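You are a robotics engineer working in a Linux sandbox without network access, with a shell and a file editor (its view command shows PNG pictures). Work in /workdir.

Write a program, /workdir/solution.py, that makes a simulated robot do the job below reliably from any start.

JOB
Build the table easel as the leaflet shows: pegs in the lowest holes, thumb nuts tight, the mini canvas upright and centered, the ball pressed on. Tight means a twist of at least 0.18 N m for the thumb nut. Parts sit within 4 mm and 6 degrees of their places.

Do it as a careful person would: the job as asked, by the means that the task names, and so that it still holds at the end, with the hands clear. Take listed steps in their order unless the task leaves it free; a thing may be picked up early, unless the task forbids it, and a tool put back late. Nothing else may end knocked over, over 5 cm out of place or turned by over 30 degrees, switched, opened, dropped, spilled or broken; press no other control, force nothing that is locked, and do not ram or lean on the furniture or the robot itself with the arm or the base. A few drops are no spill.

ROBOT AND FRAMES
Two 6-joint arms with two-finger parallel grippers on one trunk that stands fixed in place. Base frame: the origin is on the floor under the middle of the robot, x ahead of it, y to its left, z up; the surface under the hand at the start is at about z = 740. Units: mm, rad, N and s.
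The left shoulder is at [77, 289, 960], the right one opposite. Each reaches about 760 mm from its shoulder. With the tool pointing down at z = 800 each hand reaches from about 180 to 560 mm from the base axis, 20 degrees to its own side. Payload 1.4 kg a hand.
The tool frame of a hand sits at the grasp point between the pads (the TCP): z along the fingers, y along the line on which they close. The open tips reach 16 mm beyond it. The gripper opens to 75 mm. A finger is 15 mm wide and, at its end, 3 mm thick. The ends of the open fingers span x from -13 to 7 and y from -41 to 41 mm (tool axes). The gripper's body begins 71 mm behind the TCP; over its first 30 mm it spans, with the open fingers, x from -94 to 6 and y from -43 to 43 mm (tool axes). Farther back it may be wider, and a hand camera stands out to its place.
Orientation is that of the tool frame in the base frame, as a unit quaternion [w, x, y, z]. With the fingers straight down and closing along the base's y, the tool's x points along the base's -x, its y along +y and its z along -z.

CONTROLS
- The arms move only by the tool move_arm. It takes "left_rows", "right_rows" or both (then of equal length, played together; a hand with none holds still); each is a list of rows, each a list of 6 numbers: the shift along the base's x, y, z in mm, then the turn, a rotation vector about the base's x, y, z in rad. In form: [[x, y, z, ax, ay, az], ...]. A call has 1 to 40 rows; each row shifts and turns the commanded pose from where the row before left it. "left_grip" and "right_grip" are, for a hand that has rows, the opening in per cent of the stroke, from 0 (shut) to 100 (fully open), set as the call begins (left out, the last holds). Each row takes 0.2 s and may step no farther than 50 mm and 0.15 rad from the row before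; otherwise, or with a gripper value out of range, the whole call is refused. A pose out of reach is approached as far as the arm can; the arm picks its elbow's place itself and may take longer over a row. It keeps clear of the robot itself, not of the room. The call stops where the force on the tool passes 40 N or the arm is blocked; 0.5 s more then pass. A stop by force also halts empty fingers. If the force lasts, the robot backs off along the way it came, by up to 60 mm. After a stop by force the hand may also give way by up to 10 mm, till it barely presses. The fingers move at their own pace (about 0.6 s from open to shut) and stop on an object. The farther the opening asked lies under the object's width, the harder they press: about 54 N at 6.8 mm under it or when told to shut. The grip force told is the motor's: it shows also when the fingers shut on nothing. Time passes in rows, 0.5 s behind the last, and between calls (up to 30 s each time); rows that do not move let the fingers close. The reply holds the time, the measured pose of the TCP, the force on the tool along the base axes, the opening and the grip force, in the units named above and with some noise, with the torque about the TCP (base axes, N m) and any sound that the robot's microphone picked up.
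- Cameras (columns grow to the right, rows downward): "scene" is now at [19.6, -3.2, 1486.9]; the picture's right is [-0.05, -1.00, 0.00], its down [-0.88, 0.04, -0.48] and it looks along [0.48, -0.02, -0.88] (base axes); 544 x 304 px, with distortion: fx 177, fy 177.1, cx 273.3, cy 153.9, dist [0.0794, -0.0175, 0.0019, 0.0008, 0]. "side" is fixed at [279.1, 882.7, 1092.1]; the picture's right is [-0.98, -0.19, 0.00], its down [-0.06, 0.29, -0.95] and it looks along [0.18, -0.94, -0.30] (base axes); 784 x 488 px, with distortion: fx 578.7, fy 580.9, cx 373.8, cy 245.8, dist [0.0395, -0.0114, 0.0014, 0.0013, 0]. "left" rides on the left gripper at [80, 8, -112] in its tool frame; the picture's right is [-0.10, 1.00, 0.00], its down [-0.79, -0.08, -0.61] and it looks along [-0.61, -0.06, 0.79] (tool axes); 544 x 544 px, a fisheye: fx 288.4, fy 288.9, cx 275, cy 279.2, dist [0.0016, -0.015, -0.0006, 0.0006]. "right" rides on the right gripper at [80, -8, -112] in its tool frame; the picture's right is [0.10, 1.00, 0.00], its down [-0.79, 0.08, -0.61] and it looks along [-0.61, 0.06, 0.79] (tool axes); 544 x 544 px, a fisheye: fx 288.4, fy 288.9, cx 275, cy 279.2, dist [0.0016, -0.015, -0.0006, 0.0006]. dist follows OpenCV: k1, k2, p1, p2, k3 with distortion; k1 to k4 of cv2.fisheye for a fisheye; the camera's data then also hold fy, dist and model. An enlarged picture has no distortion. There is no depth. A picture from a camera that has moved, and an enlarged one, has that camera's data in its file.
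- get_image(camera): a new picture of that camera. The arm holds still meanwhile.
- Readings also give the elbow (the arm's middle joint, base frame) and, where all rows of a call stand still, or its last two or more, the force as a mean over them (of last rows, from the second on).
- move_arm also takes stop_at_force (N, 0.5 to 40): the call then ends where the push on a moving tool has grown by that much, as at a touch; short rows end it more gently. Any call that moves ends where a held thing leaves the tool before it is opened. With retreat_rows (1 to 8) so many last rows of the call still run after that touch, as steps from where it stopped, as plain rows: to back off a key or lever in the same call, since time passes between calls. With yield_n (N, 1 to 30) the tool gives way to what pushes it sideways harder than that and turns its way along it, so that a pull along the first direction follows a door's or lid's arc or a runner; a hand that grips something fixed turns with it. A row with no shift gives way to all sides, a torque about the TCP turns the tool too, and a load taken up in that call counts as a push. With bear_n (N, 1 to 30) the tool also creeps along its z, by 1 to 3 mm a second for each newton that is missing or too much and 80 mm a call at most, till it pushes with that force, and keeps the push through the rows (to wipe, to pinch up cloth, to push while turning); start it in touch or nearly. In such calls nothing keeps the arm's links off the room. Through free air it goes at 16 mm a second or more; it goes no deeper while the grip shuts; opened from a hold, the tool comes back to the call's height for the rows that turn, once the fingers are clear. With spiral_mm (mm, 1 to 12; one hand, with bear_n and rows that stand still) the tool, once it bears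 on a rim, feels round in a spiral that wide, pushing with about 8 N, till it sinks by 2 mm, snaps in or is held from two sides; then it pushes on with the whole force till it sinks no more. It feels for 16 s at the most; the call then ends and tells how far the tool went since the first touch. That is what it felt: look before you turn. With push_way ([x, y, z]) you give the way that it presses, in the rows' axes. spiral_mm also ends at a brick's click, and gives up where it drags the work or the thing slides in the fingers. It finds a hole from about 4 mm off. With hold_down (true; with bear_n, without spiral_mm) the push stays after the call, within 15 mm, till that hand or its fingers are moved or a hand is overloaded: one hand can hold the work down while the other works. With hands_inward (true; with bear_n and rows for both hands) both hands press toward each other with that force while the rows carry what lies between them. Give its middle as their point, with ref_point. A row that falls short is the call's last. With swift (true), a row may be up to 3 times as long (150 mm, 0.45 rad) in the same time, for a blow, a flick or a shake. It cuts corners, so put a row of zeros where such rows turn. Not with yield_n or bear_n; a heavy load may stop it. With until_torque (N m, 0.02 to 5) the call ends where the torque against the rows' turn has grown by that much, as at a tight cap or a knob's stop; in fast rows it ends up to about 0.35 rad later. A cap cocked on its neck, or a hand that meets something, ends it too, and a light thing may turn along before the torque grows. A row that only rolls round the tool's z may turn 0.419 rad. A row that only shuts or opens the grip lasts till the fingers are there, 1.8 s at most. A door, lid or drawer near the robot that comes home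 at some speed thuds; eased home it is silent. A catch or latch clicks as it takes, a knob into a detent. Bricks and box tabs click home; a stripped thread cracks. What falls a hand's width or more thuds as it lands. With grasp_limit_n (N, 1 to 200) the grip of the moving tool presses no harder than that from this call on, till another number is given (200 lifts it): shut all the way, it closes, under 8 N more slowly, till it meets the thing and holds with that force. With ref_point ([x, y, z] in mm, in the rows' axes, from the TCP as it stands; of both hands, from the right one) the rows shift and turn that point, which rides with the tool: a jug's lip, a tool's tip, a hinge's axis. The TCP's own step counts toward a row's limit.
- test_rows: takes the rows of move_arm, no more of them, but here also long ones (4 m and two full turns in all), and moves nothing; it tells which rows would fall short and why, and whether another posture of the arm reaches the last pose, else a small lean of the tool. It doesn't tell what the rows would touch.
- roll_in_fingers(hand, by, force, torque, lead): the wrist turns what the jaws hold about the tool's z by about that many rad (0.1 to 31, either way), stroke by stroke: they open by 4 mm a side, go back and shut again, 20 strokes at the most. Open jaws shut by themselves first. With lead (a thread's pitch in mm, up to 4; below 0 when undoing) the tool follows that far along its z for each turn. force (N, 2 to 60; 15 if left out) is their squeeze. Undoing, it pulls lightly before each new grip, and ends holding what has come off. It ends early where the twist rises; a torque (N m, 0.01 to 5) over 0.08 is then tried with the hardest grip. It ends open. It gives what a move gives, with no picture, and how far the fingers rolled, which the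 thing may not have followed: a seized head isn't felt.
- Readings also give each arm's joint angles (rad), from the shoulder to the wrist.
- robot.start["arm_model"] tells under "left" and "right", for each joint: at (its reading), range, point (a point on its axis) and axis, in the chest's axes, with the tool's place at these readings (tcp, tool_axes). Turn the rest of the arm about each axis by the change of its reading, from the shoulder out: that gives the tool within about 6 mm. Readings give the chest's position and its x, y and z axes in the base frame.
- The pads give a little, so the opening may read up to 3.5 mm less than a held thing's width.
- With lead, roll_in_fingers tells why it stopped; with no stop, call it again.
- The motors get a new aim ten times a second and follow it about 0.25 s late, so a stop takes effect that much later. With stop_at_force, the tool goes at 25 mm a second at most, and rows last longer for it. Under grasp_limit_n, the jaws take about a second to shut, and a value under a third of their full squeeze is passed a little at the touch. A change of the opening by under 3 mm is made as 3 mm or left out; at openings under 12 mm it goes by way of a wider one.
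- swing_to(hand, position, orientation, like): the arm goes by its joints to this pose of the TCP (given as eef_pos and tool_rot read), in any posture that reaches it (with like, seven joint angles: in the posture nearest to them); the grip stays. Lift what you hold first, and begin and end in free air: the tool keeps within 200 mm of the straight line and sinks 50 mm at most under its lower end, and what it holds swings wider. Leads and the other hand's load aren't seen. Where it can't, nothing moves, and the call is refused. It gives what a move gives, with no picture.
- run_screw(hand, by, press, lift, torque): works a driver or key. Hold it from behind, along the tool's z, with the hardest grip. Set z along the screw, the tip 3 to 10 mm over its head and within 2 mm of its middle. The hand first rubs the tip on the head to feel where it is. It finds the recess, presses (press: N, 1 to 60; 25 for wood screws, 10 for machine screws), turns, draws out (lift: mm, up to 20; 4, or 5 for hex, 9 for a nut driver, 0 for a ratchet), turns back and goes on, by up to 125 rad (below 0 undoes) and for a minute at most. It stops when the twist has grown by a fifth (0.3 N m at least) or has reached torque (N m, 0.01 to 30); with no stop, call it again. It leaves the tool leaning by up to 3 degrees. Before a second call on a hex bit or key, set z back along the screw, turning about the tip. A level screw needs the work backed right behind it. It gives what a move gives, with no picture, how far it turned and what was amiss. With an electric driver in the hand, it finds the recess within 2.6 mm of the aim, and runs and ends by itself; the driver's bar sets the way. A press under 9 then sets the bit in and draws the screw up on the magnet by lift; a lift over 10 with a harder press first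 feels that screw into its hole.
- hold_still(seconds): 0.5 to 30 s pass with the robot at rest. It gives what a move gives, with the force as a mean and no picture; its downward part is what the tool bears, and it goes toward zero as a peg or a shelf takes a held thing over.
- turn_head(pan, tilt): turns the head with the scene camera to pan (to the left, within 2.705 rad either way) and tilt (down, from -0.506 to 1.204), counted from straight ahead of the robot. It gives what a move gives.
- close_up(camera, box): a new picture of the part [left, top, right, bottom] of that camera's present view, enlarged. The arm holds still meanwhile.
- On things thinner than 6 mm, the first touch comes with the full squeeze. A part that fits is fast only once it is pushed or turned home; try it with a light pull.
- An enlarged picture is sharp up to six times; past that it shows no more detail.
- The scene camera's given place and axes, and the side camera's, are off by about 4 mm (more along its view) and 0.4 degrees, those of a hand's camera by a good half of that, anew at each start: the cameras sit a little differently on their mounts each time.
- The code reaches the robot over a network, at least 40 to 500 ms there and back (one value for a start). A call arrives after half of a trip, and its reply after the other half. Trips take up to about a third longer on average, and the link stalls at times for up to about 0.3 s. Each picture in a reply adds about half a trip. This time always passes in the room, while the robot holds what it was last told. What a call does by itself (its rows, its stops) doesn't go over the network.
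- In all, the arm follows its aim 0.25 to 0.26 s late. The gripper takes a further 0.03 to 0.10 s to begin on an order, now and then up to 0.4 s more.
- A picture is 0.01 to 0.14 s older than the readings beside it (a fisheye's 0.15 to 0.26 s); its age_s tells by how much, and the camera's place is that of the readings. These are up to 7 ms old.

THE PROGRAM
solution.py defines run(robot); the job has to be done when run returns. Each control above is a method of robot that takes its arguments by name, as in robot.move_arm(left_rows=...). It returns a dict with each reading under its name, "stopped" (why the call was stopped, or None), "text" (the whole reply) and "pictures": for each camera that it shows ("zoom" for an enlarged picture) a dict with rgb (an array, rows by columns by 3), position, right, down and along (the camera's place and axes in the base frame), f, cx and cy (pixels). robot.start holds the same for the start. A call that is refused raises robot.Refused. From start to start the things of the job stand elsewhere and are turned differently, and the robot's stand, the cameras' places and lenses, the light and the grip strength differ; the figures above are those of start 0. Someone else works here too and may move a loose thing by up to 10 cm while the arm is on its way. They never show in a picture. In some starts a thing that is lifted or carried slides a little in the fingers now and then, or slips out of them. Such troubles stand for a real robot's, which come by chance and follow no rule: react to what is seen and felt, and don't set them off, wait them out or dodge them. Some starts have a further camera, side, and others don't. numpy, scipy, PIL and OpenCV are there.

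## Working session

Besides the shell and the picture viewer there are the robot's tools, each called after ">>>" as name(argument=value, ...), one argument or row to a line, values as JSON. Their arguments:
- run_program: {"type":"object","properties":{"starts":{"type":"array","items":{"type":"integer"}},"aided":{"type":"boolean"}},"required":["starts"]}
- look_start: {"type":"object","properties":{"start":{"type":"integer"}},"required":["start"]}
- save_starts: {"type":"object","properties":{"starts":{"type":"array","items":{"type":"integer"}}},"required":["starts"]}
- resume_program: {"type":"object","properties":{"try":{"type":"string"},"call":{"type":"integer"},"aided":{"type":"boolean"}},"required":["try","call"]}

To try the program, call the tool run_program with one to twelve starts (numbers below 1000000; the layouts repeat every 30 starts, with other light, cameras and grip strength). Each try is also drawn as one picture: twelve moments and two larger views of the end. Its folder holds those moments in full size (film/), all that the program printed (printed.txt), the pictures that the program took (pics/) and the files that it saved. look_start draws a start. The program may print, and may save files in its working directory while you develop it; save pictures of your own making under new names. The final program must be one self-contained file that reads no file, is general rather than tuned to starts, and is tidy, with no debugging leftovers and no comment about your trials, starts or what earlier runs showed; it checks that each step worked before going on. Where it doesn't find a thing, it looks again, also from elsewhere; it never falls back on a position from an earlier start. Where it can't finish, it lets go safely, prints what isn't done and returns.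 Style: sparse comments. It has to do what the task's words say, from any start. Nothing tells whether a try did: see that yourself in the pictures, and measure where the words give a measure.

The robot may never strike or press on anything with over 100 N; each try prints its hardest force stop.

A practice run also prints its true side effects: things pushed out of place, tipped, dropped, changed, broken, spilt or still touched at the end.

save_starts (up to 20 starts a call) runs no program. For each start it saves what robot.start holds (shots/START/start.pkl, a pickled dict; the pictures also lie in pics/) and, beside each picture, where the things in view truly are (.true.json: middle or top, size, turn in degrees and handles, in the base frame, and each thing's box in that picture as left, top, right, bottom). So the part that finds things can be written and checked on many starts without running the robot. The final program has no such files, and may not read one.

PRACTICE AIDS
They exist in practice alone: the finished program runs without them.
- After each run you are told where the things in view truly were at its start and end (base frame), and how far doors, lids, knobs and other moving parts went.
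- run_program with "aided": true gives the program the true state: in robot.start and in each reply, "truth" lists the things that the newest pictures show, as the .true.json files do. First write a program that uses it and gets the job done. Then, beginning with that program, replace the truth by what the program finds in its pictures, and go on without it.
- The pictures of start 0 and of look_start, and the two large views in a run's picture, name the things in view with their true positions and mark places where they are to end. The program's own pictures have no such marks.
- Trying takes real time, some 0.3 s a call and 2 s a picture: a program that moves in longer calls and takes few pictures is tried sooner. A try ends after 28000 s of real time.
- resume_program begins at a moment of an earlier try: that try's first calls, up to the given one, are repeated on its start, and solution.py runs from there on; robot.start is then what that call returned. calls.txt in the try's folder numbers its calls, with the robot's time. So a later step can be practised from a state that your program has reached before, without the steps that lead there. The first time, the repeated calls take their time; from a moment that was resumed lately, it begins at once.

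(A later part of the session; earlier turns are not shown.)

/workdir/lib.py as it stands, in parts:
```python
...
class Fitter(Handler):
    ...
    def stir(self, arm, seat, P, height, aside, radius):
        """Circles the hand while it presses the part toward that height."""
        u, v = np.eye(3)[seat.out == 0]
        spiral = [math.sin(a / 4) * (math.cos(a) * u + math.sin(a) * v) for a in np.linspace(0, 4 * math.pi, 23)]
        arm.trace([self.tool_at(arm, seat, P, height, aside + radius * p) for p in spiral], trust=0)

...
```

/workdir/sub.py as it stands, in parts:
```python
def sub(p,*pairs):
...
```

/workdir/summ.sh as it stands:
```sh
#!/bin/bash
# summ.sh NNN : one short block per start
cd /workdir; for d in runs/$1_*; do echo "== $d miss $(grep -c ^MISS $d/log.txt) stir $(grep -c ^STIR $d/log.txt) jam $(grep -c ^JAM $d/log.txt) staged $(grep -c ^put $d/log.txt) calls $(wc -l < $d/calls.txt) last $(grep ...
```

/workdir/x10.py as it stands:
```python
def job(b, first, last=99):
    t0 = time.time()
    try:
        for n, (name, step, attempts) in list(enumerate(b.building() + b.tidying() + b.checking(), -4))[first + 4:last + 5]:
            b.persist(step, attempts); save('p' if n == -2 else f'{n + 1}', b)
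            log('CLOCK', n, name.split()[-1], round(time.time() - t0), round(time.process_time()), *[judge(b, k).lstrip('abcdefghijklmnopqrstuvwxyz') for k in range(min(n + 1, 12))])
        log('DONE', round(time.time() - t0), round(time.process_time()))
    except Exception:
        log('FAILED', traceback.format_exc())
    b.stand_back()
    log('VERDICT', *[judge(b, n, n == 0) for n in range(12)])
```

```bash
cd /workdir; sed -n 1,287p src/l_mate.py
```

```text
# ---------------------------------------------------------------- putting parts together

RIVALS = (0, 3, 6, 9, 12)


class Fitter(Handler):
    def __init__(self, robot):
        super().__init__(robot)
        self.seated, self.fastened, self.steady = {}, set(), set()
        self.eye = self.site = self.at_seat = None

    def beam(self):
        return self.base().world() @ BEAM

    def guide(self, seat):
        """The beam's frame as the parts that carry this seat hand it on."""
        def via(kind, side=0):
            host = next(s for s in self.seated if s.kind == kind and s.side == side)
            return self.seated[host].world() @ inv(host.poses[0])

        beam = self.beam()
        if seat.kind == "peg":
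            return via("upright", seat.side)
        if seat.kind == "nut":
            T = via("upright", seat.side)
            to_hole = apply(inv(T) @ via("rail"), seat.lead) - seat.lead
            return T @ shift(*to_hole - np.clip(to_hole, -0.6, 0.6) * (1, 1, 0))
        if seat.kind in ("ledge", "rail"):
            z = seat.lead[2] + seat.mouths[0]
            a, b = (apply(via("upright", i), (x, 0, z)) for i, x in enumerate((-SOCKET_X, SOCKET_X)))
            up, splay = unit((a + b) / 2 - beam[:3, 3]), norm(b - a) / 2 - SOCKET_X
            return frame((a + b) / 2 - z * up, up, np.cross(up, b - a)) @ shift(np.sign(seat.lead[0]) * splay)
        if seat.kind == "mast":
            return frame(beam[:3, 3], apply(via("rail"), (0, 0, 135)) - beam[:3, 3], beam[:3, 1])
        if seat.kind == "canvas":
            return beam @ shift(*(apply(inv(beam) @ via("ledge"), seat.lead) - seat.lead) * (0.5, 1, 1))
        return beam if seat.kind == "upright" else via("mast")

    def way_out(self, seat):
        return self.guide(seat)[:3, :3] @ seat.out

    def tool_at(self, arm, seat, P, height, aside=np.zeros(3)):
        return self.guide(seat) @ moved(P, seat.out * height + aside) @ inv(arm.held.local())

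    def offset(self, thing, seat, P):
        """How far the part's leading point is from its seat, and the part's turn, in the beam's axes."""
        now = inv(self.guide(seat)) @ thing.world() @ inv(P)
        return np.r_[apply(now, seat.lead) - seat.lead, rotvec(now[:3, :3])]

    def height(self, seat):
        return self.offset(self.seated[seat], seat, seat.poses[0])[:3] @ seat.out

    def settle(self, seat, height=None, reach=0):
        """Hangs a seated part on the base with the play of its joint; a given height is only a guess."""
        thing, base, P = self.seated[seat], self.base(), seat.poses[0]
        play, seen = np.array(seat.play, float), inv(base.world()) @ thing.world()
        if height is not None:
            play[2] = 3
        if seat.kind == "canvas":
            P, play[0] = moved(P, self.offset(thing, seat, P)[0] * EX), max(play[0], reach / 3)
        thing.put(inv(base.world()) @ self.guide(seat) @ moved(P, seat.out * (height or 0)), base)
        thing.loosen(play, apply(inv(P), seat.lead)).start_at(seen)
        thing.x[2] *= height is None

    def find_vantage(self, eye, space, spot, line_of_sight, groups, screens, limbs, span):
        """Brings a hand's camera to where it sees each group of parts around a spot, across a line of sight."""
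        q = self.viewpoints(eye, spot, 4000, 190, 330, 0.5)
        if not len(q):
            return False
        C = eye.links(q)[2] @ eye.lens.T
        rays = spot - C[:, :3, 3]
        far = norm(rays, axis=1)
        merit = norm(np.cross(rays, line_of_sight), axis=1) / far - far / 600 - 0.05 * np.abs(q - eye.q).max(1)
        order = np.argsort(-merit)[:400]
        order = order[space.gaps(q[order]) > 28][:60]
        marks = [np.vstack([apply(T, CLOUDS[kind]) for kind, T in group]) for group in groups]
        marks = [m[np.argsort(np.maximum(norm(m - spot, axis=1), 2 * span * self.rng.uniform(size=len(m))))[:50]]
                 for m in marks]
        for i in order:
            own_fingers = Node(C[i] @ inv(eye.lens.T), shape=eye.fingers.shape)
            shares = [seen_share(C[i], m, screens + [own_fingers], limbs) for m in marks]
            merit[i] += 4 * min(0.4, *shares) + sum(shares) / 2
        for i in sorted(order, key=lambda i: -merit[i])[:4]:
            corners = self.space(eye).route(q[i], 22, 150)
            if corners:
                eye.follow(corners)
                log("eye", len(q), len(order), round(merit[i], 2), round(far[i]), rays[i] / far[i], line_of_sight)
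                return True
        return False

    def easel(self):
        return [self.base(), *self.seated.values()]

    def post_eye(self, arm, seat, P, height):
        """Lets the other hand's camera watch the joint from aside."""
        eye, thing = self.other(arm), arm.held
        spot = apply(self.guide(seat), seat.lead + seat.out * height)
        tools = np.array([self.tool_at(arm, seat, P, h) for h in np.linspace(0, seat.travel + 20, 4)])
        at_work = self.tool_at(arm, seat, P, height + 4)
        stand_ins = [Node(T @ thing.local(), shape=thing.shape) for T in (*tools, at_work)]
        others = [t for t in self.things if t is not thing]
        space = Space(eye, arm, others + stand_ins + self.fixtures, eye.gap, other_q=arm.joints(tools)[0])
        groups = [[(thing.kind, stand_ins[-1].T)], [(t.kind, t.world()) for t in self.easel()]]
        screens = others + stand_ins[-1:] + [Node(at_work, shape=s) for s in (arm.fingers.shape, HAND_BODY)]
        limbs = limb_balls(arm, *arm.links(arm.joints(at_work[None])[0])[:2])[0]
        line_of_sight = unit(spot - (at_work @ arm.lens.T)[:3, 3])
        found = self.find_vantage(eye, space, spot, line_of_sight, groups, screens, limbs, seat.span)
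        self.eye = eye if found else None

    def dismiss_eye(self):
        if self.eye:
            self.park(self.eye)
        self.eye = None

    def watch(self, arm, seat, thing, height, reach, rivals=(), support=0.45):
        """Measures the part against the easel with the hands' cameras; rivals are other heights that it may be at."""
        def refit(guess):
            self.settle(seat, guess)
            return self.fit(views, targets, 3, 2)

        spot, arms = apply(self.guide(seat), seat.lead + seat.out * height), [a for a in (arm, self.eye) if a]
        wanted = np.r_[spot + max(62, seat.span + 5) * OCTAHEDRON, middle(thing) + max(20, seat.span) * OCTAHEDRON]
        details = [spot + x * self.beam()[:3, 0] + 45 * OCTAHEDRON for x in seat.details]
        views, base = [a.snap(points) for a in arms for points in (wanted, *details)], self.base()
        before = [(t, t.local()) for t in (thing, *self.easel())]
        base.put(base.local(), play=lying_play(base.local(), reach / 3, reach / 6))
        for s, t in self.seated.items():
            if s in self.steady:
                t.loosen()
            else:
                self.settle(s, *((self.height(s), reach) if t is thing else ()))
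        if thing is arm.held:
            self.hold(arm, thing.local(), reach / 6, reach / 2 if seat.kind == "canvas" and self.eye else 0)
        targets = list(dict.fromkeys([thing, *self.easel()]))
        fit = self.fit(views, targets, reach)
        if rivals:
            guesses = [self.height(seat)] + [h for h in rivals if abs(h - self.height(seat)) > 2]
            likeness = [refit(h).likeness(thing) + 0.04 * (h == guesses[0]) for h in guesses]
            log("   rivals", np.array(guesses), np.array(likeness))
            fit = refit(guesses[np.argmax(likeness)])
        good = fit.quality(thing) > 0.4 and max(fit.quality(t) for t in targets[1:]) > 0.5
        good = good and min(fit.support([thing]), fit.support(targets[1:])) > support
        log("   watch", seat.kind, round(fit.support([thing]), 2), round(fit.support(targets[1:]), 2), [(t.kind, round(float(fit.quality(t)), 2)) for t in targets], [a.tool.play @ a.tool.x / MM_DEG for a in arms])
        show(fit, views)
        if good:
            for t in targets:
                if t.x.size:
                    fit.keep(t)
            for a in arms:
                a.learn(fit, False)
            return fit.quality(thing)
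        for node in fit.nodes:
            node.x[:] = 0
        for t, T in before:
            t.put(T, t.parent)
        return 0.0

    def sight(self, arm, seat, P, height, reach=5.0, aside=0):
        """How far the held part is beside its way in, and how far out from its seat; for the ledge, its worse end."""
        if not holds(arm):
            raise Trouble(f"the {seat.kind} has slipped")
        watch = partial(self.watch, arm, seat, arm.held, height)
        if not (watch(reach) or watch(3 * reach, support=0) or self.find_hold(arm) and watch(reach, support=0)):
            raise Trouble(f"the {seat.kind} can't be made out at the easel")
        d = self.offset(arm.held, seat, P)
        log(" sight", d / MM_DEG, "at", height, arm.force)
        out = d[:3] @ seat.out
        tilt, swing = SOCKET_X * np.abs(d[4:]) * (seat.kind == "ledge")
        return norm(d[:3] - out * seat.out - aside) + swing, out + tilt

    def stir(self, arm, seat, P, height, aside, radius):
        """Circles the hand while it presses the part toward that height."""
        u, v = np.eye(3)[seat.out == 0]
        spiral = [math.sin(a / 4) * (math.cos(a) * u + math.sin(a) * v) for a in np.linspace(0, 4 * math.pi, 23)]
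        arm.trace([self.tool_at(arm, seat, P, height, aside + radius * p) for p in spiral], trust=0)

    def stages(self, arm, seat, P):
        """The leading points that go in one after the other; the rail comes tilted and meets one stud at a time."""
        def tilted(x, angle):
            end = copy.copy(seat)
            end.lead, end.side, end.details = seat.lead + x * EX, int(x > 0), (0,)
            return end, shift(*end.lead) @ turn(EY, angle) @ shift(*-end.lead) @ P

        if seat.kind != "rail":
            return [(seat, P)]
        ways = [[tilted(x, k * 5 * DEG) for x in (k * SOCKET_X, -k * SOCKET_X)] for k in (-1, 1)]
        return max(ways, key=lambda way: arm.joints(self.tool_at(arm, *way[0], seat.travel))[1])

    def size_up(self, arm, seat, P):
        """Holds the rail aside, so that the camera above it sees the studs; they stay so till they are touched."""
        runs = np.array([[self.tool_at(arm, seat, P, seat.travel + 17, y * s * EY) for s in (0, 0.5, 1)]
                         for y in (-55, 55)])
        q, room = arm.joints(runs)
        clear = np.minimum(200 * room, self.space(arm).gaps(q.reshape(-1, 6)).reshape(room.shape))[:, 1:].min(1)
        log("SIZE UP", clear)
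        if clear.max() > 6:
            arm.slide(runs[clear.argmax(), 2])
            self.sight(arm, seat, P, seat.mouths[0])
            self.steady = set(self.seated)
            arm.slide(runs[0, 0])

    def enter(self, arm, seat, P, mouth, aside):
        """Lines the leading point up just before a mouth, moves on, and tells whether it went in."""
        arm.slide(self.tool_at(arm, seat, P, mouth + 4.5, aside), 5, 1, trust=0.6, stop_at_force=22)
        for height in (3, 2.2, 1.5):
            beside = self.sight(arm, seat, P, mouth, 5, aside)[0]
            if beside < seat.capture * (1.2 - height / 5):
                break
            if beside > seat.capture + 2.5 and height < 3:
                return False
            arm.slide(self.tool_at(arm, seat, P, mouth + height, aside), 5, 1, trust=0.6)
        self.steady.discard(SEATS[seat.side])
        arm.slide(self.tool_at(arm, seat, P, mouth - 4, aside), 3, 1, trust=0.5, pushing=self.way_out(seat))
        if self.sight(arm, seat, P, mouth, 7)[1] < mouth - 2:
            return True
        log("STIR")
        self.stir(arm, seat, P, mouth - 5, aside, seat.capture + 1.5)
        return self.sight(arm, seat, P, mouth, 7)[1] < mouth - 2

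    def thread(self, arm, seat, P, mouth):
        """Gets the held part's leading end into a mouth; the run-up takes the slack out of the joints."""
        stages = self.stages(arm, seat, P)
        for attempt in range(5):
            aside = rot(seat.out * 2.1 * attempt) @ EX * 0.9 * seat.capture * (attempt > 1)
            if seat.kind == "canvas":
                aside = (0, 2, -2, 4, -4)[attempt] * EY
            if seat.kind == "rail":
                self.size_up(arm, seat, P)
            for height in (12, 8):
                arm.slide(self.tool_at(arm, *stages[0], mouth + height, aside), 5, 1, trust=0.6, stop_at_force=22)
                if arm.stopped and self.sight(arm, *stages[0], mouth, 7)[1] > mouth + height + 10:
                    raise Trouble(f"the {seat.kind} sticks on its way")
            entered = all(self.enter(arm, *stage, mouth, aside) for stage in stages)
            self.steady.clear()
            if entered:
                return
            log("MISS")
            if self.offset(arm.held, seat, P)[:3] @ seat.out > mouth + 12:
                break
            arm.slide(self.tool_at(arm, *stages[0], mouth + 17), 5, 0, trust=0)
        raise Trouble(f"the {seat.kind} doesn't go in")

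    def send_home(self, arm, seat, P):
        """Pushes the part in by short steps that keep the hand on its line, and stirs it where it jams."""
        way, d = self.way_out(seat), self.offset(arm.held, seat, P)[:3]
        out = d @ seat.out
        aside = (d - out * seat.out) * (seat.play[0] < 0.5)
        for height in np.linspace(out, -2.5 if seat.kind == "peg" else -1.5, int(np.clip(out / 5, 0, 5)) + 2)[1:]:
            arm.slide(self.tool_at(arm, seat, P, height, aside), 4, 1, trust=0.6, pushing=way, stop_at_force=22)
            if arm.stopped:
                break
        for beyond in (3, 5, 7):
            out = self.sight(arm, seat, P, seat.tell, 7)[1]
            if out > 20:
                raise Trouble(f"the {seat.kind} sticks on its way")
            if out > HIGHEST[seat.kind] - 0.4:
                log("JAM")
                self.stir(arm, seat, P, -beyond, aside, beyond / 2 + 0.5)
            elif seat.kind == "canvas" and abs(self.offset(arm.held, seat, P)[0]) > 0.9:
                arm.slide(self.tool_at(arm, seat, P, 0), 3, trust=0.6, pushing=way)
            else:
                return

    def find_seated(self, arm, seat, rivals=()):
        thing = self.seated[seat]
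        watch = partial(self.watch, arm, seat, thing, seat.tell, rivals=rivals)
        if not (watch(6) or watch(16, support=0)):
            thing.doubted = True
            raise Trouble(f"the {thing.kind} isn't to be seen in its place")
        log(" seated", self.offset(thing, seat, seat.poses[0]) / MM_DEG)

    def inspect(self, seat):
        """Looks at a seated part from aside, with whichever hand gets a good view."""
        thing, spot = self.seated[seat], apply(self.guide(seat), seat.lead + seat.tell * seat.out)
        groups = [[(thing.kind, thing.world())], [(t.kind, t.world()) for t in self.easel() if t is not thing]]
        measure = self.beam()[:3, 0] if seat.kind == "canvas" else self.way_out(seat)
        for arm in sorted(self.arms, key=lambda a: norm(a.T[:3, 3] - spot)):
            self.park(self.other(arm))
            if self.find_vantage(arm, self.space(arm), spot, measure, groups, self.things, np.zeros((0, 3)), seat.span):
                watch = partial(self.watch, arm, seat, thing, seat.tell, rivals=RIVALS)
                if max(watch(12) or seat.kind == "canvas" and watch(36), watch(5)) > 0.6:
                    log(" inspected", seat.kind, self.offset(thing, seat, seat.poses[0]) / MM_DEG)
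                    return True
        return False
```

```bash
cd /workdir; python - <<'E'
from sub import sub
sub('src/l_mate.py',("self.stir(arm, seat, P, -beyond, aside, beyond / 2 + 0.5)","self.stir(arm, seat, P, max(-beyond, out - 12), aside, beyond / 2 + 0.5)"))
E
cat src/[a-y]_*.py > lib.py; python final.py tmp/f.py; ./build.sh x10.py xall.py; cp -r src old/src_079; cat prune.sh; ./prune.sh 70; df -h /workdir | tail -1
```

```text
undefined set()
unused globals [] ['numpy']
unused attrs set()
3047 lines
3184 solution.py
#!/bin/bash
# prune.sh N : drop bulky files of runs below N, keep the first overview
cd /workdir; for d in runs/*_start*; do n=$((10#${d:5:3})); [ $n -lt $1 ] || continue
rm -f $d/w*.jpg $d/state_*.pkl; ls $d/pics 2>/dev/null | awk -F_ '$1+0>12' | sed "s|^|$d/pics/|" | xargs -r rm -f; done; du -sh runs
18G	runs
/dev/vda        252G   20G   62G  25% /
```

>>> run_program(
  starts=[316,317,318,319,320,321,322,323,324,325],
  aided=true,
)

```text
start 316: the program ran to its end; ended at 1998 s after 808 calls; force stops 0; side effects: none; picture: runs/079_start316/film.png
truly, at the start (base frame, mm): easel base middle [504.0, 202.0, 764.0], turned -98.0 degrees; easel upright middle [376.0, 467.0, 748.0], turned -5.0 degrees; ledge peg middle [681.0, -245.0, 747.0], turned -162.0 degrees; easel upright middle [457.0, 422.0, 748.0], turned 8.0 degrees; ledge peg middle [368.0, -107.0, 747.0], turned -74.0 degrees; canvas ledge middle [452.0, 26.0, 750.0], turned -4.0 degrees; cross rail middle [518.0, -75.0, 748.0], turned 23.0 degrees; easel mast middle [317.0, 487.0, 746.0], turned 2.0 degrees; mini canvas middle [685.0, 443.0, 821.0], turned -89.0 degrees; canvas clamp middle [664.0, -65.0, 753.0], turned -167.0 degrees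; thumb nut middle [422.0, -313.0, 747.0], turned -100.0 degrees; thumb nut middle [645.0, 136.0, 747.0], turned 107.0 degrees; mast ball middle [449.0, -218.0, 751.0], turned -66.0 degrees; wine charm box middle [380.0, -640.0, 753.0], turned -82.0 degrees; peg holder middle [360.0, -200.0, 755.0], turned -90.0 degrees; varnish jar middle [380.0, -740.0, 760.0], turned -90.0 degrees
truly, at the end (base frame, mm): easel base middle [411.0, 1.0, 764.0], turned 165.0 degrees; easel upright middle [351.0, 29.0, 848.0], turned -17.0 degrees; ledge peg middle [355.0, 41.0, 803.0], turned 158.0 degrees; easel upright middle [477.0, -6.0, 848.0], turned -17.0 degrees; ledge peg middle [481.0, 6.0, 803.0], turned 159.0 degrees; canvas ledge middle [420.0, 29.0, 821.0], turned 165.0 degrees; cross rail middle [411.0, -1.0, 916.0], turned -15.0 degrees; easel mast middle [412.0, 3.0, 887.0], turned -15.0 degrees; mini canvas middle [419.0, 25.0, 898.0], turned 164.0 degrees; canvas clamp middle [411.0, 0.0, 976.0], turned 165.0 degrees; thumb nut middle [473.0, -20.0, 931.0], turned -111.0 degrees; thumb nut middle [348.0, 14.0, 931.0], turned 116.0 degrees; mast ball middle [406.0, -20.0, 1014.0], turned -37.0 degrees; wine charm box middle [380.0, -640.0, 753.0], turned -82.0 degrees; varnish jar middle [380.0, -740.0, 760.0], turned -90.0 degrees; peg holder middle [360.0, -200.0, 755.0], turned -90.0 degrees

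start 317: the program ran to its end; ended at 1814 s after 783 calls; force stops 0; side effects: none; picture: runs/079_start317/film.png
truly, at the start (base frame, mm): easel base middle [442.0, 79.0, 764.0], turned 174.0 degrees; easel upright middle [370.0, 305.0, 748.0], turned 3.0 degrees; ledge peg middle [334.0, -237.0, 747.0], turned 32.0 degrees; easel upright middle [489.0, 337.0, 748.0], turned -6.0 degrees; ledge peg middle [264.0, -238.0, 747.0], turned -79.0 degrees; canvas ledge middle [424.0, -142.0, 750.0], turned 3.0 degrees; cross rail middle [504.0, -234.0, 748.0], turned -5.0 degrees; easel mast middle [280.0, 235.0, 746.0], turned -7.0 degrees; mini canvas middle [597.0, 306.0, 821.0], turned -87.0 degrees; canvas clamp middle [526.0, -423.0, 753.0], turned -173.0 degrees; thumb nut middle [591.0, -104.0, 747.0], turned -102.0 degrees; thumb nut middle [417.0, -54.0, 747.0], turned 104.0 degrees; mast ball middle [289.0, -33.0, 751.0], turned -128.0 degrees; peg holder middle [310.0, -350.0, 755.0], turned -90.0 degrees; canvas holder middle [598.0, 306.0, 755.0], turned -87.0 degrees; leaflet middle [746.0, -268.0, 873.0], turned -97.0 degrees
truly, at the end (base frame, mm): easel base middle [341.0, 4.0, 764.0], turned -180.0 degrees; easel upright middle [406.0, 16.0, 848.0], turned -1.0 degrees; ledge peg middle [406.0, 28.0, 803.0], turned 175.0 degrees; easel upright middle [276.0, 15.0, 848.0], turned -2.0 degrees; ledge peg middle [276.0, 28.0, 803.0], turned 176.0 degrees; canvas ledge middle [341.0, 34.0, 821.0], turned -180.0 degrees; cross rail middle [341.0, 2.0, 916.0], turned 0.0 degrees; easel mast middle [341.0, 7.0, 887.0], turned 0.0 degrees; mini canvas middle [340.0, 30.0, 898.0], turned -180.0 degrees; canvas clamp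 middle [342.0, 3.0, 976.0], turned -180.0 degrees; thumb nut middle [276.0, 0.0, 931.0], turned -30.0 degrees; thumb nut middle [406.0, 1.0, 931.0], turned 66.0 degrees; mast ball middle [342.0, -17.0, 1014.0], turned -153.0 degrees; peg holder middle [310.0, -350.0, 755.0], turned -90.0 degrees; wine charm box middle [330.0, -790.0, 753.0], turned -82.0 degrees

start 318: the program ran to its end; ended at 1925 s after 942 calls; force stops 0; side effects: none; picture: runs/079_start318/film.png
truly, at the start (base frame, mm): easel base middle [452.0, 204.0, 764.0], turned 26.0 degrees; easel upright middle [323.0, 496.0, 748.0], turned 6.0 degrees; ledge peg middle [537.0, -128.0, 747.0], turned 5.0 degrees; easel upright middle [427.0, 488.0, 748.0], turned -6.0 degrees; ledge peg middle [247.0, 133.0, 747.0], turned 156.0 degrees; canvas ledge middle [372.0, -12.0, 750.0], turned 1.0 degrees; cross rail middle [363.0, -102.0, 748.0], turned 16.0 degrees; easel mast middle [233.0, 516.0, 746.0], turned -14.0 degrees; mini canvas middle [586.0, 461.0, 821.0], turned -82.0 degrees; canvas clamp middle [340.0, -278.0, 753.0], turned -67.0 degrees; thumb nut middle [243.0, 53.0, 747.0], turned -99.0 degrees; thumb nut middle [490.0, -217.0, 747.0], turned -91.0 degrees; mast ball middle [326.0, -175.0, 751.0], turned 82.0 degrees; peg holder middle [260.0, -200.0, 755.0], turned -90.0 degrees; canvas holder middle [587.0, 461.0, 755.0], turned -82.0 degrees
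truly, at the end (base frame, mm): easel base middle [370.0, -1.0, 764.0], turned 72.0 degrees; easel upright middle [361.0, -66.0, 848.0], turned 70.0 degrees; ledge peg middle [372.0, -71.0, 803.0], turned 67.0 degrees; easel upright middle [401.0, 57.0, 848.0], turned 70.0 degrees; ledge peg middle [413.0, 53.0, 803.0], turned 66.0 degrees; canvas ledge middle [399.0, -11.0, 821.0], turned 72.0 degrees; cross rail middle [369.0, 0.0, 916.0], turned 72.0 degrees; easel mast middle [373.0, -2.0, 887.0], turned 72.0 degrees; mini canvas middle [394.0, -11.0, 898.0], turned 72.0 degrees; canvas clamp middle [370.0, 0.0, 976.0], turned 72.0 degrees; thumb nut middle [347.0, -62.0, 931.0], turned -124.0 degrees; thumb nut middle [387.0, 62.0, 931.0], turned -44.0 degrees; mast ball middle [351.0, 6.0, 1015.0], turned 50.0 degrees; wine charm box middle [280.0, -640.0, 753.0], turned -82.0 degrees; brush box middle [390.0, -680.0, 751.0], turned -92.0 degrees; varnish jar middle [280.0, -740.0, 760.0], turned -90.0 degrees

start 319: the program ran to its end; ended at 1926 s after 758 calls; force stops 0; side effects: none; picture: runs/079_start319/film.png
truly, at the start (base frame, mm): easel base middle [454.0, 150.0, 764.0], turned -3.0 degrees; easel upright middle [367.0, 386.0, 748.0], turned 5.0 degrees; ledge peg middle [310.0, 7.0, 747.0], turned -16.0 degrees; easel upright middle [412.0, 395.0, 748.0], turned -2.0 degrees; ledge peg middle [414.0, -367.0, 747.0], turned -104.0 degrees; canvas ledge middle [516.0, -19.0, 750.0], turned 7.0 degrees; cross rail middle [389.0, -139.0, 748.0], turned -3.0 degrees; easel mast middle [296.0, 443.0, 746.0], turned -3.0 degrees; mini canvas middle [533.0, 419.0, 821.0], turned -121.0 degrees; canvas clamp middle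 [420.0, -301.0, 753.0], turned 165.0 degrees; thumb nut middle [338.0, -47.0, 747.0], turned 156.0 degrees; thumb nut middle [506.0, -241.0, 747.0], turned -18.0 degrees; mast ball middle [278.0, -60.0, 751.0], turned -42.0 degrees; peg holder middle [310.0, -250.0, 755.0], turned -90.0 degrees; canvas holder middle [534.0, 419.0, 755.0], turned -121.0 degrees
truly, at the end (base frame, mm): easel base middle [336.0, 152.0, 764.0], turned -180.0 degrees; easel upright middle [401.0, 163.0, 848.0], turned -1.0 degrees; ledge peg middle [401.0, 176.0, 803.0], turned 174.0 degrees; easel upright middle [271.0, 163.0, 848.0], turned -1.0 degrees; ledge peg middle [271.0, 175.0, 803.0], turned -175.0 degrees; canvas ledge middle [336.0, 182.0, 821.0], turned -180.0 degrees; cross rail middle [336.0, 150.0, 916.0], turned 0.0 degrees; easel mast middle [336.0, 155.0, 887.0], turned 0.0 degrees; mini canvas middle [337.0, 178.0, 898.0], turned 180.0 degrees; canvas clamp middle [336.0, 151.0, 976.0], turned -180.0 degrees; thumb nut middle [401.0, 149.0, 931.0], turned 129.0 degrees; thumb nut middle [271.0, 148.0, 931.0], turned -78.0 degrees; mast ball middle [336.0, 131.0, 1015.0], turned 77.0 degrees; wine charm box middle [330.0, -690.0, 753.0], turned -82.0 degrees; peg holder middle [310.0, -250.0, 755.0], turned -90.0 degrees; canvas holder middle [534.0, 419.0, 755.0], turned -121.0 degrees

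start 320: the program ran to its end; ended at 1771 s after 829 calls; force stops 0; side effects: none; picture: runs/079_start320/film.png
truly, at the start (base frame, mm): easel base middle [565.0, 109.0, 764.0], turned -76.0 degrees; easel upright middle [408.0, 313.0, 748.0], turned -1.0 degrees; ledge peg middle [455.0, -225.0, 747.0], turned 79.0 degrees; easel upright middle [488.0, 368.0, 748.0], turned 20.0 degrees; ledge peg middle [508.0, -229.0, 747.0], turned 25.0 degrees; canvas ledge middle [481.0, -94.0, 750.0], turned -18.0 degrees; cross rail middle [404.0, 90.0, 748.0], turned 97.0 degrees; easel mast middle [338.0, 328.0, 746.0], turned -10.0 degrees; mini canvas middle [609.0, 380.0, 821.0], turned -99.0 degrees; canvas clamp middle [630.0, -221.0, 753.0], turned -86.0 degrees; thumb nut middle [517.0, -356.0, 747.0], turned 51.0 degrees; thumb nut middle [325.0, -69.0, 747.0], turned 45.0 degrees; mast ball middle [661.0, -99.0, 751.0], turned 21.0 degrees; peg holder middle [360.0, -250.0, 755.0], turned -90.0 degrees; wine charm box middle [380.0, -690.0, 753.0], turned -82.0 degrees; canvas holder middle [610.0, 380.0, 755.0], turned -99.0 degrees
truly, at the end (base frame, mm): easel base middle [467.0, -81.0, 764.0], turned 165.0 degrees; easel upright middle [533.0, -88.0, 848.0], turned -15.0 degrees; ledge peg middle [411.0, -42.0, 803.0], turned 162.0 degrees; easel upright middle [408.0, -54.0, 848.0], turned -17.0 degrees; ledge peg middle [536.0, -77.0, 803.0], turned 162.0 degrees; canvas ledge middle [476.0, -53.0, 821.0], turned 165.0 degrees; cross rail middle [467.0, -84.0, 916.0], turned 165.0 degrees; easel mast middle [468.0, -79.0, 887.0], turned -15.0 degrees; mini canvas middle [474.0, -57.0, 898.0], turned 165.0 degrees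; canvas clamp middle [467.0, -83.0, 976.0], turned 164.0 degrees; thumb nut middle [529.0, -102.0, 930.0], turned 86.0 degrees; thumb nut middle [404.0, -68.0, 931.0], turned 155.0 degrees; mast ball middle [461.0, -102.0, 1014.0], turned -63.0 degrees; peg holder middle [360.0, -250.0, 755.0], turned -90.0 degrees; wine charm box middle [380.0, -690.0, 753.0], turned -82.0 degrees

start 321: the program ran to its end; ended at 1831 s after 857 calls; force stops 0; side effects: none; picture: runs/079_start321/film.png
truly, at the start (base frame, mm): easel base middle [326.0, 229.0, 764.0], turned -174.0 degrees; easel upright middle [319.0, 539.0, 748.0], turned 8.0 degrees; ledge peg middle [199.0, -226.0, 747.0], turned -175.0 degrees; easel upright middle [450.0, 492.0, 748.0], turned -17.0 degrees; ledge peg middle [338.0, -139.0, 747.0], turned -163.0 degrees; canvas ledge middle [370.0, 41.0, 750.0], turned 0.0 degrees; cross rail middle [493.0, -91.0, 748.0], turned 147.0 degrees; easel mast middle [252.0, 542.0, 746.0], turned 5.0 degrees; mini canvas middle [586.0, 401.0, 821.0], turned -117.0 degrees; canvas clamp middle [302.0, -283.0, 753.0], turned -78.0 degrees; thumb nut middle [303.0, 100.0, 747.0], turned -175.0 degrees; thumb nut middle [521.0, -190.0, 747.0], turned 102.0 degrees; mast ball middle [527.0, 229.0, 751.0], turned -72.0 degrees; wine charm box middle [280.0, -590.0, 753.0], turned -82.0 degrees; peg holder middle [260.0, -150.0, 755.0], turned -90.0 degrees; brush box middle [390.0, -630.0, 751.0], turned -92.0 degrees
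truly, at the end (base frame, mm): easel base middle [331.0, 22.0, 764.0], turned 165.0 degrees; easel upright middle [396.0, 15.0, 848.0], turned -16.0 degrees; ledge peg middle [274.0, 61.0, 803.0], turned -15.0 degrees; easel upright middle [271.0, 50.0, 848.0], turned -17.0 degrees; ledge peg middle [400.0, 27.0, 803.0], turned 158.0 degrees; canvas ledge middle [339.0, 51.0, 821.0], turned 164.0 degrees; cross rail middle [331.0, 20.0, 916.0], turned 164.0 degrees; easel mast middle [332.0, 25.0, 887.0], turned -15.0 degrees; mini canvas middle [338.0, 47.0, 898.0], turned 164.0 degrees; canvas clamp middle [332.0, 21.0, 976.0], turned 165.0 degrees; thumb nut middle [267.0, 36.0, 931.0], turned 129.0 degrees; thumb nut middle [392.0, 1.0, 931.0], turned 120.0 degrees; mast ball middle [326.0, 1.0, 1014.0], turned -150.0 degrees; wine charm box middle [280.0, -590.0, 753.0], turned -82.0 degrees; brush box middle [390.0, -630.0, 751.0], turned -92.0 degrees; varnish jar middle [280.0, -690.0, 760.0], turned -90.0 degrees

start 322: the program ran to its end; ended at 1920 s after 891 calls; force stops 0; side effects: none; picture: runs/079_start322/film.png
truly, at the start (base frame, mm): easel base middle [472.0, 182.0, 764.0], turned -122.0 degrees; easel upright middle [459.0, 501.0, 748.0], turned 7.0 degrees; ledge peg middle [334.0, 6.0, 747.0], turned -130.0 degrees; easel upright middle [505.0, 481.0, 748.0], turned 0.0 degrees; ledge peg middle [479.0, -153.0, 747.0], turned 10.0 degrees; canvas ledge middle [514.0, -7.0, 750.0], turned 178.0 degrees; cross rail middle [472.0, -85.0, 748.0], turned 173.0 degrees; easel mast middle [374.0, 505.0, 746.0], turned -3.0 degrees; mini canvas middle [641.0, 468.0, 821.0], turned -129.0 degrees; canvas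 clamp middle [550.0, -232.0, 753.0], turned 2.0 degrees; thumb nut middle [694.0, -57.0, 747.0], turned -12.0 degrees; thumb nut middle [611.0, -111.0, 747.0], turned -49.0 degrees; mast ball middle [713.0, 85.0, 751.0], turned 81.0 degrees; peg holder middle [410.0, -200.0, 755.0], turned -90.0 degrees; wine charm box middle [430.0, -640.0, 753.0], turned -82.0 degrees; varnish jar middle [430.0, -740.0, 760.0], turned -90.0 degrees
truly, at the end (base frame, mm): easel base middle [457.0, -2.0, 764.0], turned 73.0 degrees; easel upright middle [448.0, -68.0, 848.0], turned 72.0 degrees; ledge peg middle [497.0, 54.0, 803.0], turned 81.0 degrees; easel upright middle [486.0, 57.0, 848.0], turned 72.0 degrees; ledge peg middle [460.0, -71.0, 803.0], turned 80.0 degrees; canvas ledge middle [485.0, -11.0, 821.0], turned 73.0 degrees; cross rail middle [455.0, -2.0, 916.0], turned -107.0 degrees; easel mast middle [459.0, -3.0, 887.0], turned 73.0 degrees; mini canvas middle [481.0, -10.0, 898.0], turned 73.0 degrees; canvas clamp middle [456.0, -1.0, 976.0], turned 73.0 degrees; thumb nut middle [472.0, 61.0, 931.0], turned -176.0 degrees; thumb nut middle [434.0, -64.0, 931.0], turned -31.0 degrees; mast ball middle [436.0, 5.0, 1014.0], turned 11.0 degrees; wine charm box middle [430.0, -640.0, 753.0], turned -82.0 degrees; varnish jar middle [430.0, -740.0, 760.0], turned -90.0 degrees

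start 323: the program ran to its end; ended at 1891 s after 776 calls; force stops 0; side effects: none; picture: runs/079_start323/film.png
truly, at the start (base frame, mm): easel base middle [544.0, 153.0, 764.0], turned -1.0 degrees; easel upright middle [505.0, 400.0, 748.0], turned 3.0 degrees; ledge peg middle [602.0, -103.0, 747.0], turned -54.0 degrees; easel upright middle [559.0, 394.0, 748.0], turned -11.0 degrees; ledge peg middle [696.0, -157.0, 747.0], turned -20.0 degrees; canvas ledge middle [603.0, -6.0, 750.0], turned 5.0 degrees; cross rail middle [608.0, -242.0, 748.0], turned -98.0 degrees; easel mast middle [446.0, 404.0, 746.0], turned -9.0 degrees; mini canvas middle [687.0, 392.0, 821.0], turned -61.0 degrees; canvas clamp middle [434.0, -155.0, 753.0], turned 72.0 degrees; thumb nut middle [549.0, -127.0, 747.0], turned 125.0 degrees; thumb nut middle [518.0, -282.0, 747.0], turned -51.0 degrees; mast ball middle [416.0, -5.0, 751.0], turned -55.0 degrees; peg holder middle [460.0, -250.0, 755.0], turned -90.0 degrees; wine charm box middle [480.0, -690.0, 753.0], turned -82.0 degrees
truly, at the end (base frame, mm): easel base middle [514.0, 147.0, 764.0], turned 29.0 degrees; easel upright middle [463.0, 107.0, 848.0], turned 28.0 degrees; ledge peg middle [468.0, 96.0, 803.0], turned 35.0 degrees; easel upright middle [577.0, 169.0, 848.0], turned 28.0 degrees; ledge peg middle [582.0, 159.0, 803.0], turned 51.0 degrees; canvas ledge middle [528.0, 121.0, 821.0], turned 29.0 degrees; cross rail middle [514.0, 150.0, 916.0], turned 29.0 degrees; easel mast middle [516.0, 145.0, 887.0], turned 29.0 degrees; mini canvas middle [525.0, 125.0, 898.0], turned 29.0 degrees; canvas clamp middle [514.0, 149.0, 976.0], turned 29.0 degrees; thumb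 nut middle [455.0, 120.0, 931.0], turned -175.0 degrees; thumb nut middle [569.0, 182.0, 931.0], turned -77.0 degrees; mast ball middle [504.0, 167.0, 1014.0], turned -25.0 degrees; peg holder middle [460.0, -250.0, 755.0], turned -90.0 degrees; wine charm box middle [480.0, -690.0, 753.0], turned -82.0 degrees

start 324: the program ran to its end; ended at 2052 s after 935 calls; force stops 0; side effects: none; picture: runs/079_start324/film.png
truly, at the start (base frame, mm): easel base middle [496.0, 146.0, 764.0], turned -163.0 degrees; easel upright middle [458.0, 436.0, 748.0], turned -9.0 degrees; ledge peg middle [703.0, -92.0, 747.0], turned 29.0 degrees; easel upright middle [561.0, 399.0, 748.0], turned 14.0 degrees; ledge peg middle [569.0, -5.0, 747.0], turned -40.0 degrees; canvas ledge middle [725.0, 152.0, 750.0], turned -92.0 degrees; cross rail middle [442.0, -75.0, 748.0], turned 58.0 degrees; easel mast middle [384.0, 447.0, 746.0], turned 6.0 degrees; mini canvas middle [711.0, 424.0, 821.0], turned -52.0 degrees; canvas clamp middle [554.0, -183.0, 753.0], turned -149.0 degrees; thumb nut middle [659.0, -173.0, 747.0], turned -153.0 degrees; thumb nut middle [644.0, -2.0, 747.0], turned 156.0 degrees; mast ball middle [516.0, -284.0, 751.0], turned 156.0 degrees; peg holder middle [410.0, -250.0, 755.0], turned -90.0 degrees; wine charm box middle [430.0, -690.0, 753.0], turned -82.0 degrees
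truly, at the end (base frame, mm): easel base middle [438.0, -57.0, 764.0], turned -106.0 degrees; easel upright middle [445.0, 9.0, 848.0], turned 73.0 degrees; ledge peg middle [398.0, -113.0, 803.0], turned -109.0 degrees; easel upright middle [409.0, -116.0, 848.0], turned 73.0 degrees; ledge peg middle [434.0, 13.0, 803.0], turned -112.0 degrees; canvas ledge middle [409.0, -48.0, 821.0], turned -106.0 degrees; cross rail middle [440.0, -57.0, 916.0], turned 74.0 degrees; easel mast middle [435.0, -56.0, 887.0], turned 74.0 degrees; mini canvas middle [413.0, -50.0, 898.0], turned -106.0 degrees; canvas clamp middle [439.0, -56.0, 976.0], turned -106.0 degrees; thumb nut middle [459.0, 5.0, 931.0], turned -128.0 degrees; thumb nut middle [424.0, -120.0, 931.0], turned 127.0 degrees; mast ball middle [459.0, -62.0, 1014.0], turned -134.0 degrees; peg holder middle [410.0, -250.0, 755.0], turned -90.0 degrees; wine charm box middle [430.0, -690.0, 753.0], turned -82.0 degrees

start 325: the program ran to its end; ended at 1979 s after 885 calls; force stops 0; side effects: none; picture: runs/079_start325/film.png
truly, at the start (base frame, mm): easel base middle [523.0, 85.0, 764.0], turned 89.0 degrees; easel upright middle [413.0, 375.0, 748.0], turned -5.0 degrees; ledge peg middle [320.0, -28.0, 747.0], turned -54.0 degrees; easel upright middle [468.0, 329.0, 748.0], turned -6.0 degrees; ledge peg middle [603.0, -181.0, 747.0], turned 155.0 degrees; canvas ledge middle [441.0, -105.0, 750.0], turned -1.0 degrees; cross rail middle [446.0, -168.0, 748.0], turned 180.0 degrees; easel mast middle [323.0, 341.0, 746.0], turned -11.0 degrees; mini canvas middle [565.0, 347.0, 821.0], turned -104.0 degrees; canvas clamp middle [538.0, -269.0, 753.0], turned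 52.0 degrees; thumb nut middle [405.0, -372.0, 747.0], turned 162.0 degrees; thumb nut middle [427.0, -265.0, 747.0], turned -140.0 degrees; mast ball middle [652.0, -43.0, 751.0], turned 73.0 degrees; peg holder middle [360.0, -300.0, 755.0], turned -90.0 degrees; wine charm box middle [380.0, -740.0, 753.0], turned -82.0 degrees; canvas holder middle [566.0, 347.0, 755.0], turned -104.0 degrees
truly, at the end (base frame, mm): easel base middle [392.0, -27.0, 764.0], turned 90.0 degrees; easel upright middle [403.0, -92.0, 848.0], turned 88.0 degrees; ledge peg middle [416.0, -92.0, 803.0], turned 84.0 degrees; easel upright middle [404.0, 38.0, 848.0], turned 88.0 degrees; ledge peg middle [417.0, 38.0, 803.0], turned 97.0 degrees; canvas ledge middle [423.0, -28.0, 821.0], turned 90.0 degrees; cross rail middle [391.0, -27.0, 916.0], turned -90.0 degrees; easel mast middle [395.0, -27.0, 887.0], turned 90.0 degrees; mini canvas middle [419.0, -28.0, 898.0], turned 89.0 degrees; canvas clamp middle [391.0, -26.0, 976.0], turned 90.0 degrees; thumb nut middle [388.0, -92.0, 931.0], turned -90.0 degrees; thumb nut middle [389.0, 38.0, 931.0], turned -41.0 degrees; mast ball middle [371.0, -26.0, 1014.0], turned 126.0 degrees; peg holder middle [360.0, -300.0, 755.0], turned -90.0 degrees; wine charm box middle [380.0, -740.0, 753.0], turned -82.0 degrees
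```

```bash
cd /workdir; ./summ.sh 079 6
```

```text
== runs/079_start316 miss 0 stir 0 jam 3 staged 6 calls 808 last 15 ball 1290 147
248:TROUBLE the peg can't be moved 
737:DONE 1290 147
VERDICT upright[-1,1,0] upright[0,0,0] peg[-1,-1,0] peg[-1,-2,-1] ledge[-1,1,-1] rail[-1,1,1] nut[0,1,1] nut[-1,1,1] mast[0,2,0] canvas[-2,4,-1] clamp[0,3,-1] ball[-1,4,-2]
== runs/079_start317 miss 0 stir 1 jam 1 staged 6 calls 783 last 15 ball 1207 138
724:DONE 1207 138
VERDICT upright[0,0,0] upright[0,1,0] peg[0,-2,-1] peg[0,-2,-1] ledge[0,0,-1] rail[0,2,1] nut[0,0,1] nut[0,1,1] mast[0,2,0] canvas[1,3,-1] clamp[-1,3,-1] ball[-1,3,-2]
== runs/079_start318 miss 2 stir 2 jam 9 staged 4 calls 942 last 15 ball 1433 207
203:RESEAT upright right 0.1308996938995747 False
395:RESEAT rail left 0.05182597408199248 False
577:TROUBLE the mast lies the other way round 
675:RESEAT canvas left 1.2075304082296805 False
869:DONE 1433 207
VERDICT upright[0,0,0] upright[0,0,0] peg[-1,-2,0] peg[0,-2,-1] ledge[-1,0,-1] rail[1,1,1] nut[0,0,1] nut[0,0,1] mast[0,1,0] canvas[-2,3,-1] clamp[1,2,-1] ball[1,2,-1]
== runs/079_start319 miss 0 stir 0 jam 3 staged 3 calls 758 last 15 ball 1239 142
146:TROUBLE the upright isn't where it was 
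725:DONE 1239 142
VERDICT upright[0,1,0] upright[0,1,0] peg[0,-2,-1] peg[0,-1,0] ledge[0,0,-1] rail[0,2,1] nut[0,0,1] nut[0,1,1] mast[0,2,0] canvas[-1,3,-1] clamp[0,3,-1] ball[0,3,-1]
== runs/079_start320 miss 0 stir 3 jam 1 staged 5 calls 829 last 15 ball 1238 161
136:TROUBLE the ledge isn't where it was 
185:TROUBLE the fingers missed the base 
206:TROUBLE the fingers missed the base 
819:DONE 1238 161
VERDICT upright[-1,1,0] upright[-1,1,0] peg[-1,0,0] peg[-1,-1,0] ledge[-1,1,-1] rail[-1,2,1] nut[0,1,0] nut[-1,1,1] mast[0,2,0] canvas[-1,4,-1] clamp[-1,4,-1] ball[0,4,-2]
== runs/079_start321 miss 1 stir 4 jam 3 staged 6 calls 857 last 15 ball 1271 167
261:   # 241 move_arm stopped in row 3 (right hand): the held thing left the tool; the commanded pose is now t
262:TROUBLE the peg has slipped from the fingers 
342:TROUBLE the ledge isn't where it was 
816:DONE 1271 167
VERDICT upright[0,1,0] upright[0,0,0] peg[0,-1,0] peg[0,-1,0] ledge[0,0,-1] rail[-1,1,1] nut[1,1,1] nut[0,0,1] mast[0,2,0] canvas[0,3,-1] clamp[-1,3,-1] ball[-1,4,-2]
== runs/079_start322 miss 1 stir 4 jam 5 staged 8 calls 891 last 15 ball 1333 170
310:TROUBLE the ledge isn't where it was 
819:DONE 1333 170
VERDICT upright[-1,1,0] upright[0,1,0] peg[0,-1,0] peg[0,0,0] ledge[0,1,-1] rail[-1,1,1] nut[-1,1,1] nut[0,1,1] mast[0,2,0] canvas[-1,3,-1] clamp[1,3,-1] ball[1,4,-2]
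== runs/079_start323 miss 0 stir 1 jam 4 staged 4 calls 776 last 15 ball 1279 144
733:DONE 1279 144
VERDICT upright[1,1,0] upright[1,0,0] peg[0,-1,0] peg[0,-1,0] ledge[0,1,-1] rail[1,2,1] nut[0,2,1] nut[0,1,1] mast[1,2,0] canvas[-1,4,-1] clamp[1,4,-1] ball[1,5,-2]
== runs/079_start324 miss 1 stir 2 jam 5 staged 6 calls 935 last 15 ball 1397 167
204:TROUBLE the upright isn't where it was 
742:RESEAT canvas right 1.5973556123550163 False
902:DONE 1397 167
VERDICT upright[0,0,0] upright[0,0,0] peg[-1,-1,0] peg[0,-1,0] ledge[-1,0,-1] rail[-1,1,1] nut[0,0,1] nut[-1,1,1] mast[0,2,0] canvas[0,3,-1] clamp[-1,3,-1] ball[-1,4,-2]
== runs/079_start325 miss 3 stir 5 jam 7 staged 5 calls 885 last 15 ball 1371 172
312:TROUBLE the ledge is held badly 
343:   # 330 move_arm stopped in row 5 (right hand): the held thing left the tool; the commanded pose is now t
344:TROUBLE the right arm was stopped: stopped in row 5 (right hand): the held thing left the tool; the comman
876:DONE 1371 172
VERDICT upright[0,1,0] upright[0,0,0] peg[0,-2,-1] peg[0,-3,-1] ledge[-1,-1,-1] rail[0,1,1] nut[0,1,1] nut[0,0,1] mast[0,2,0] canvas[-1,2,-1] clamp[1,3,-1] ball[1,3,-2]
```

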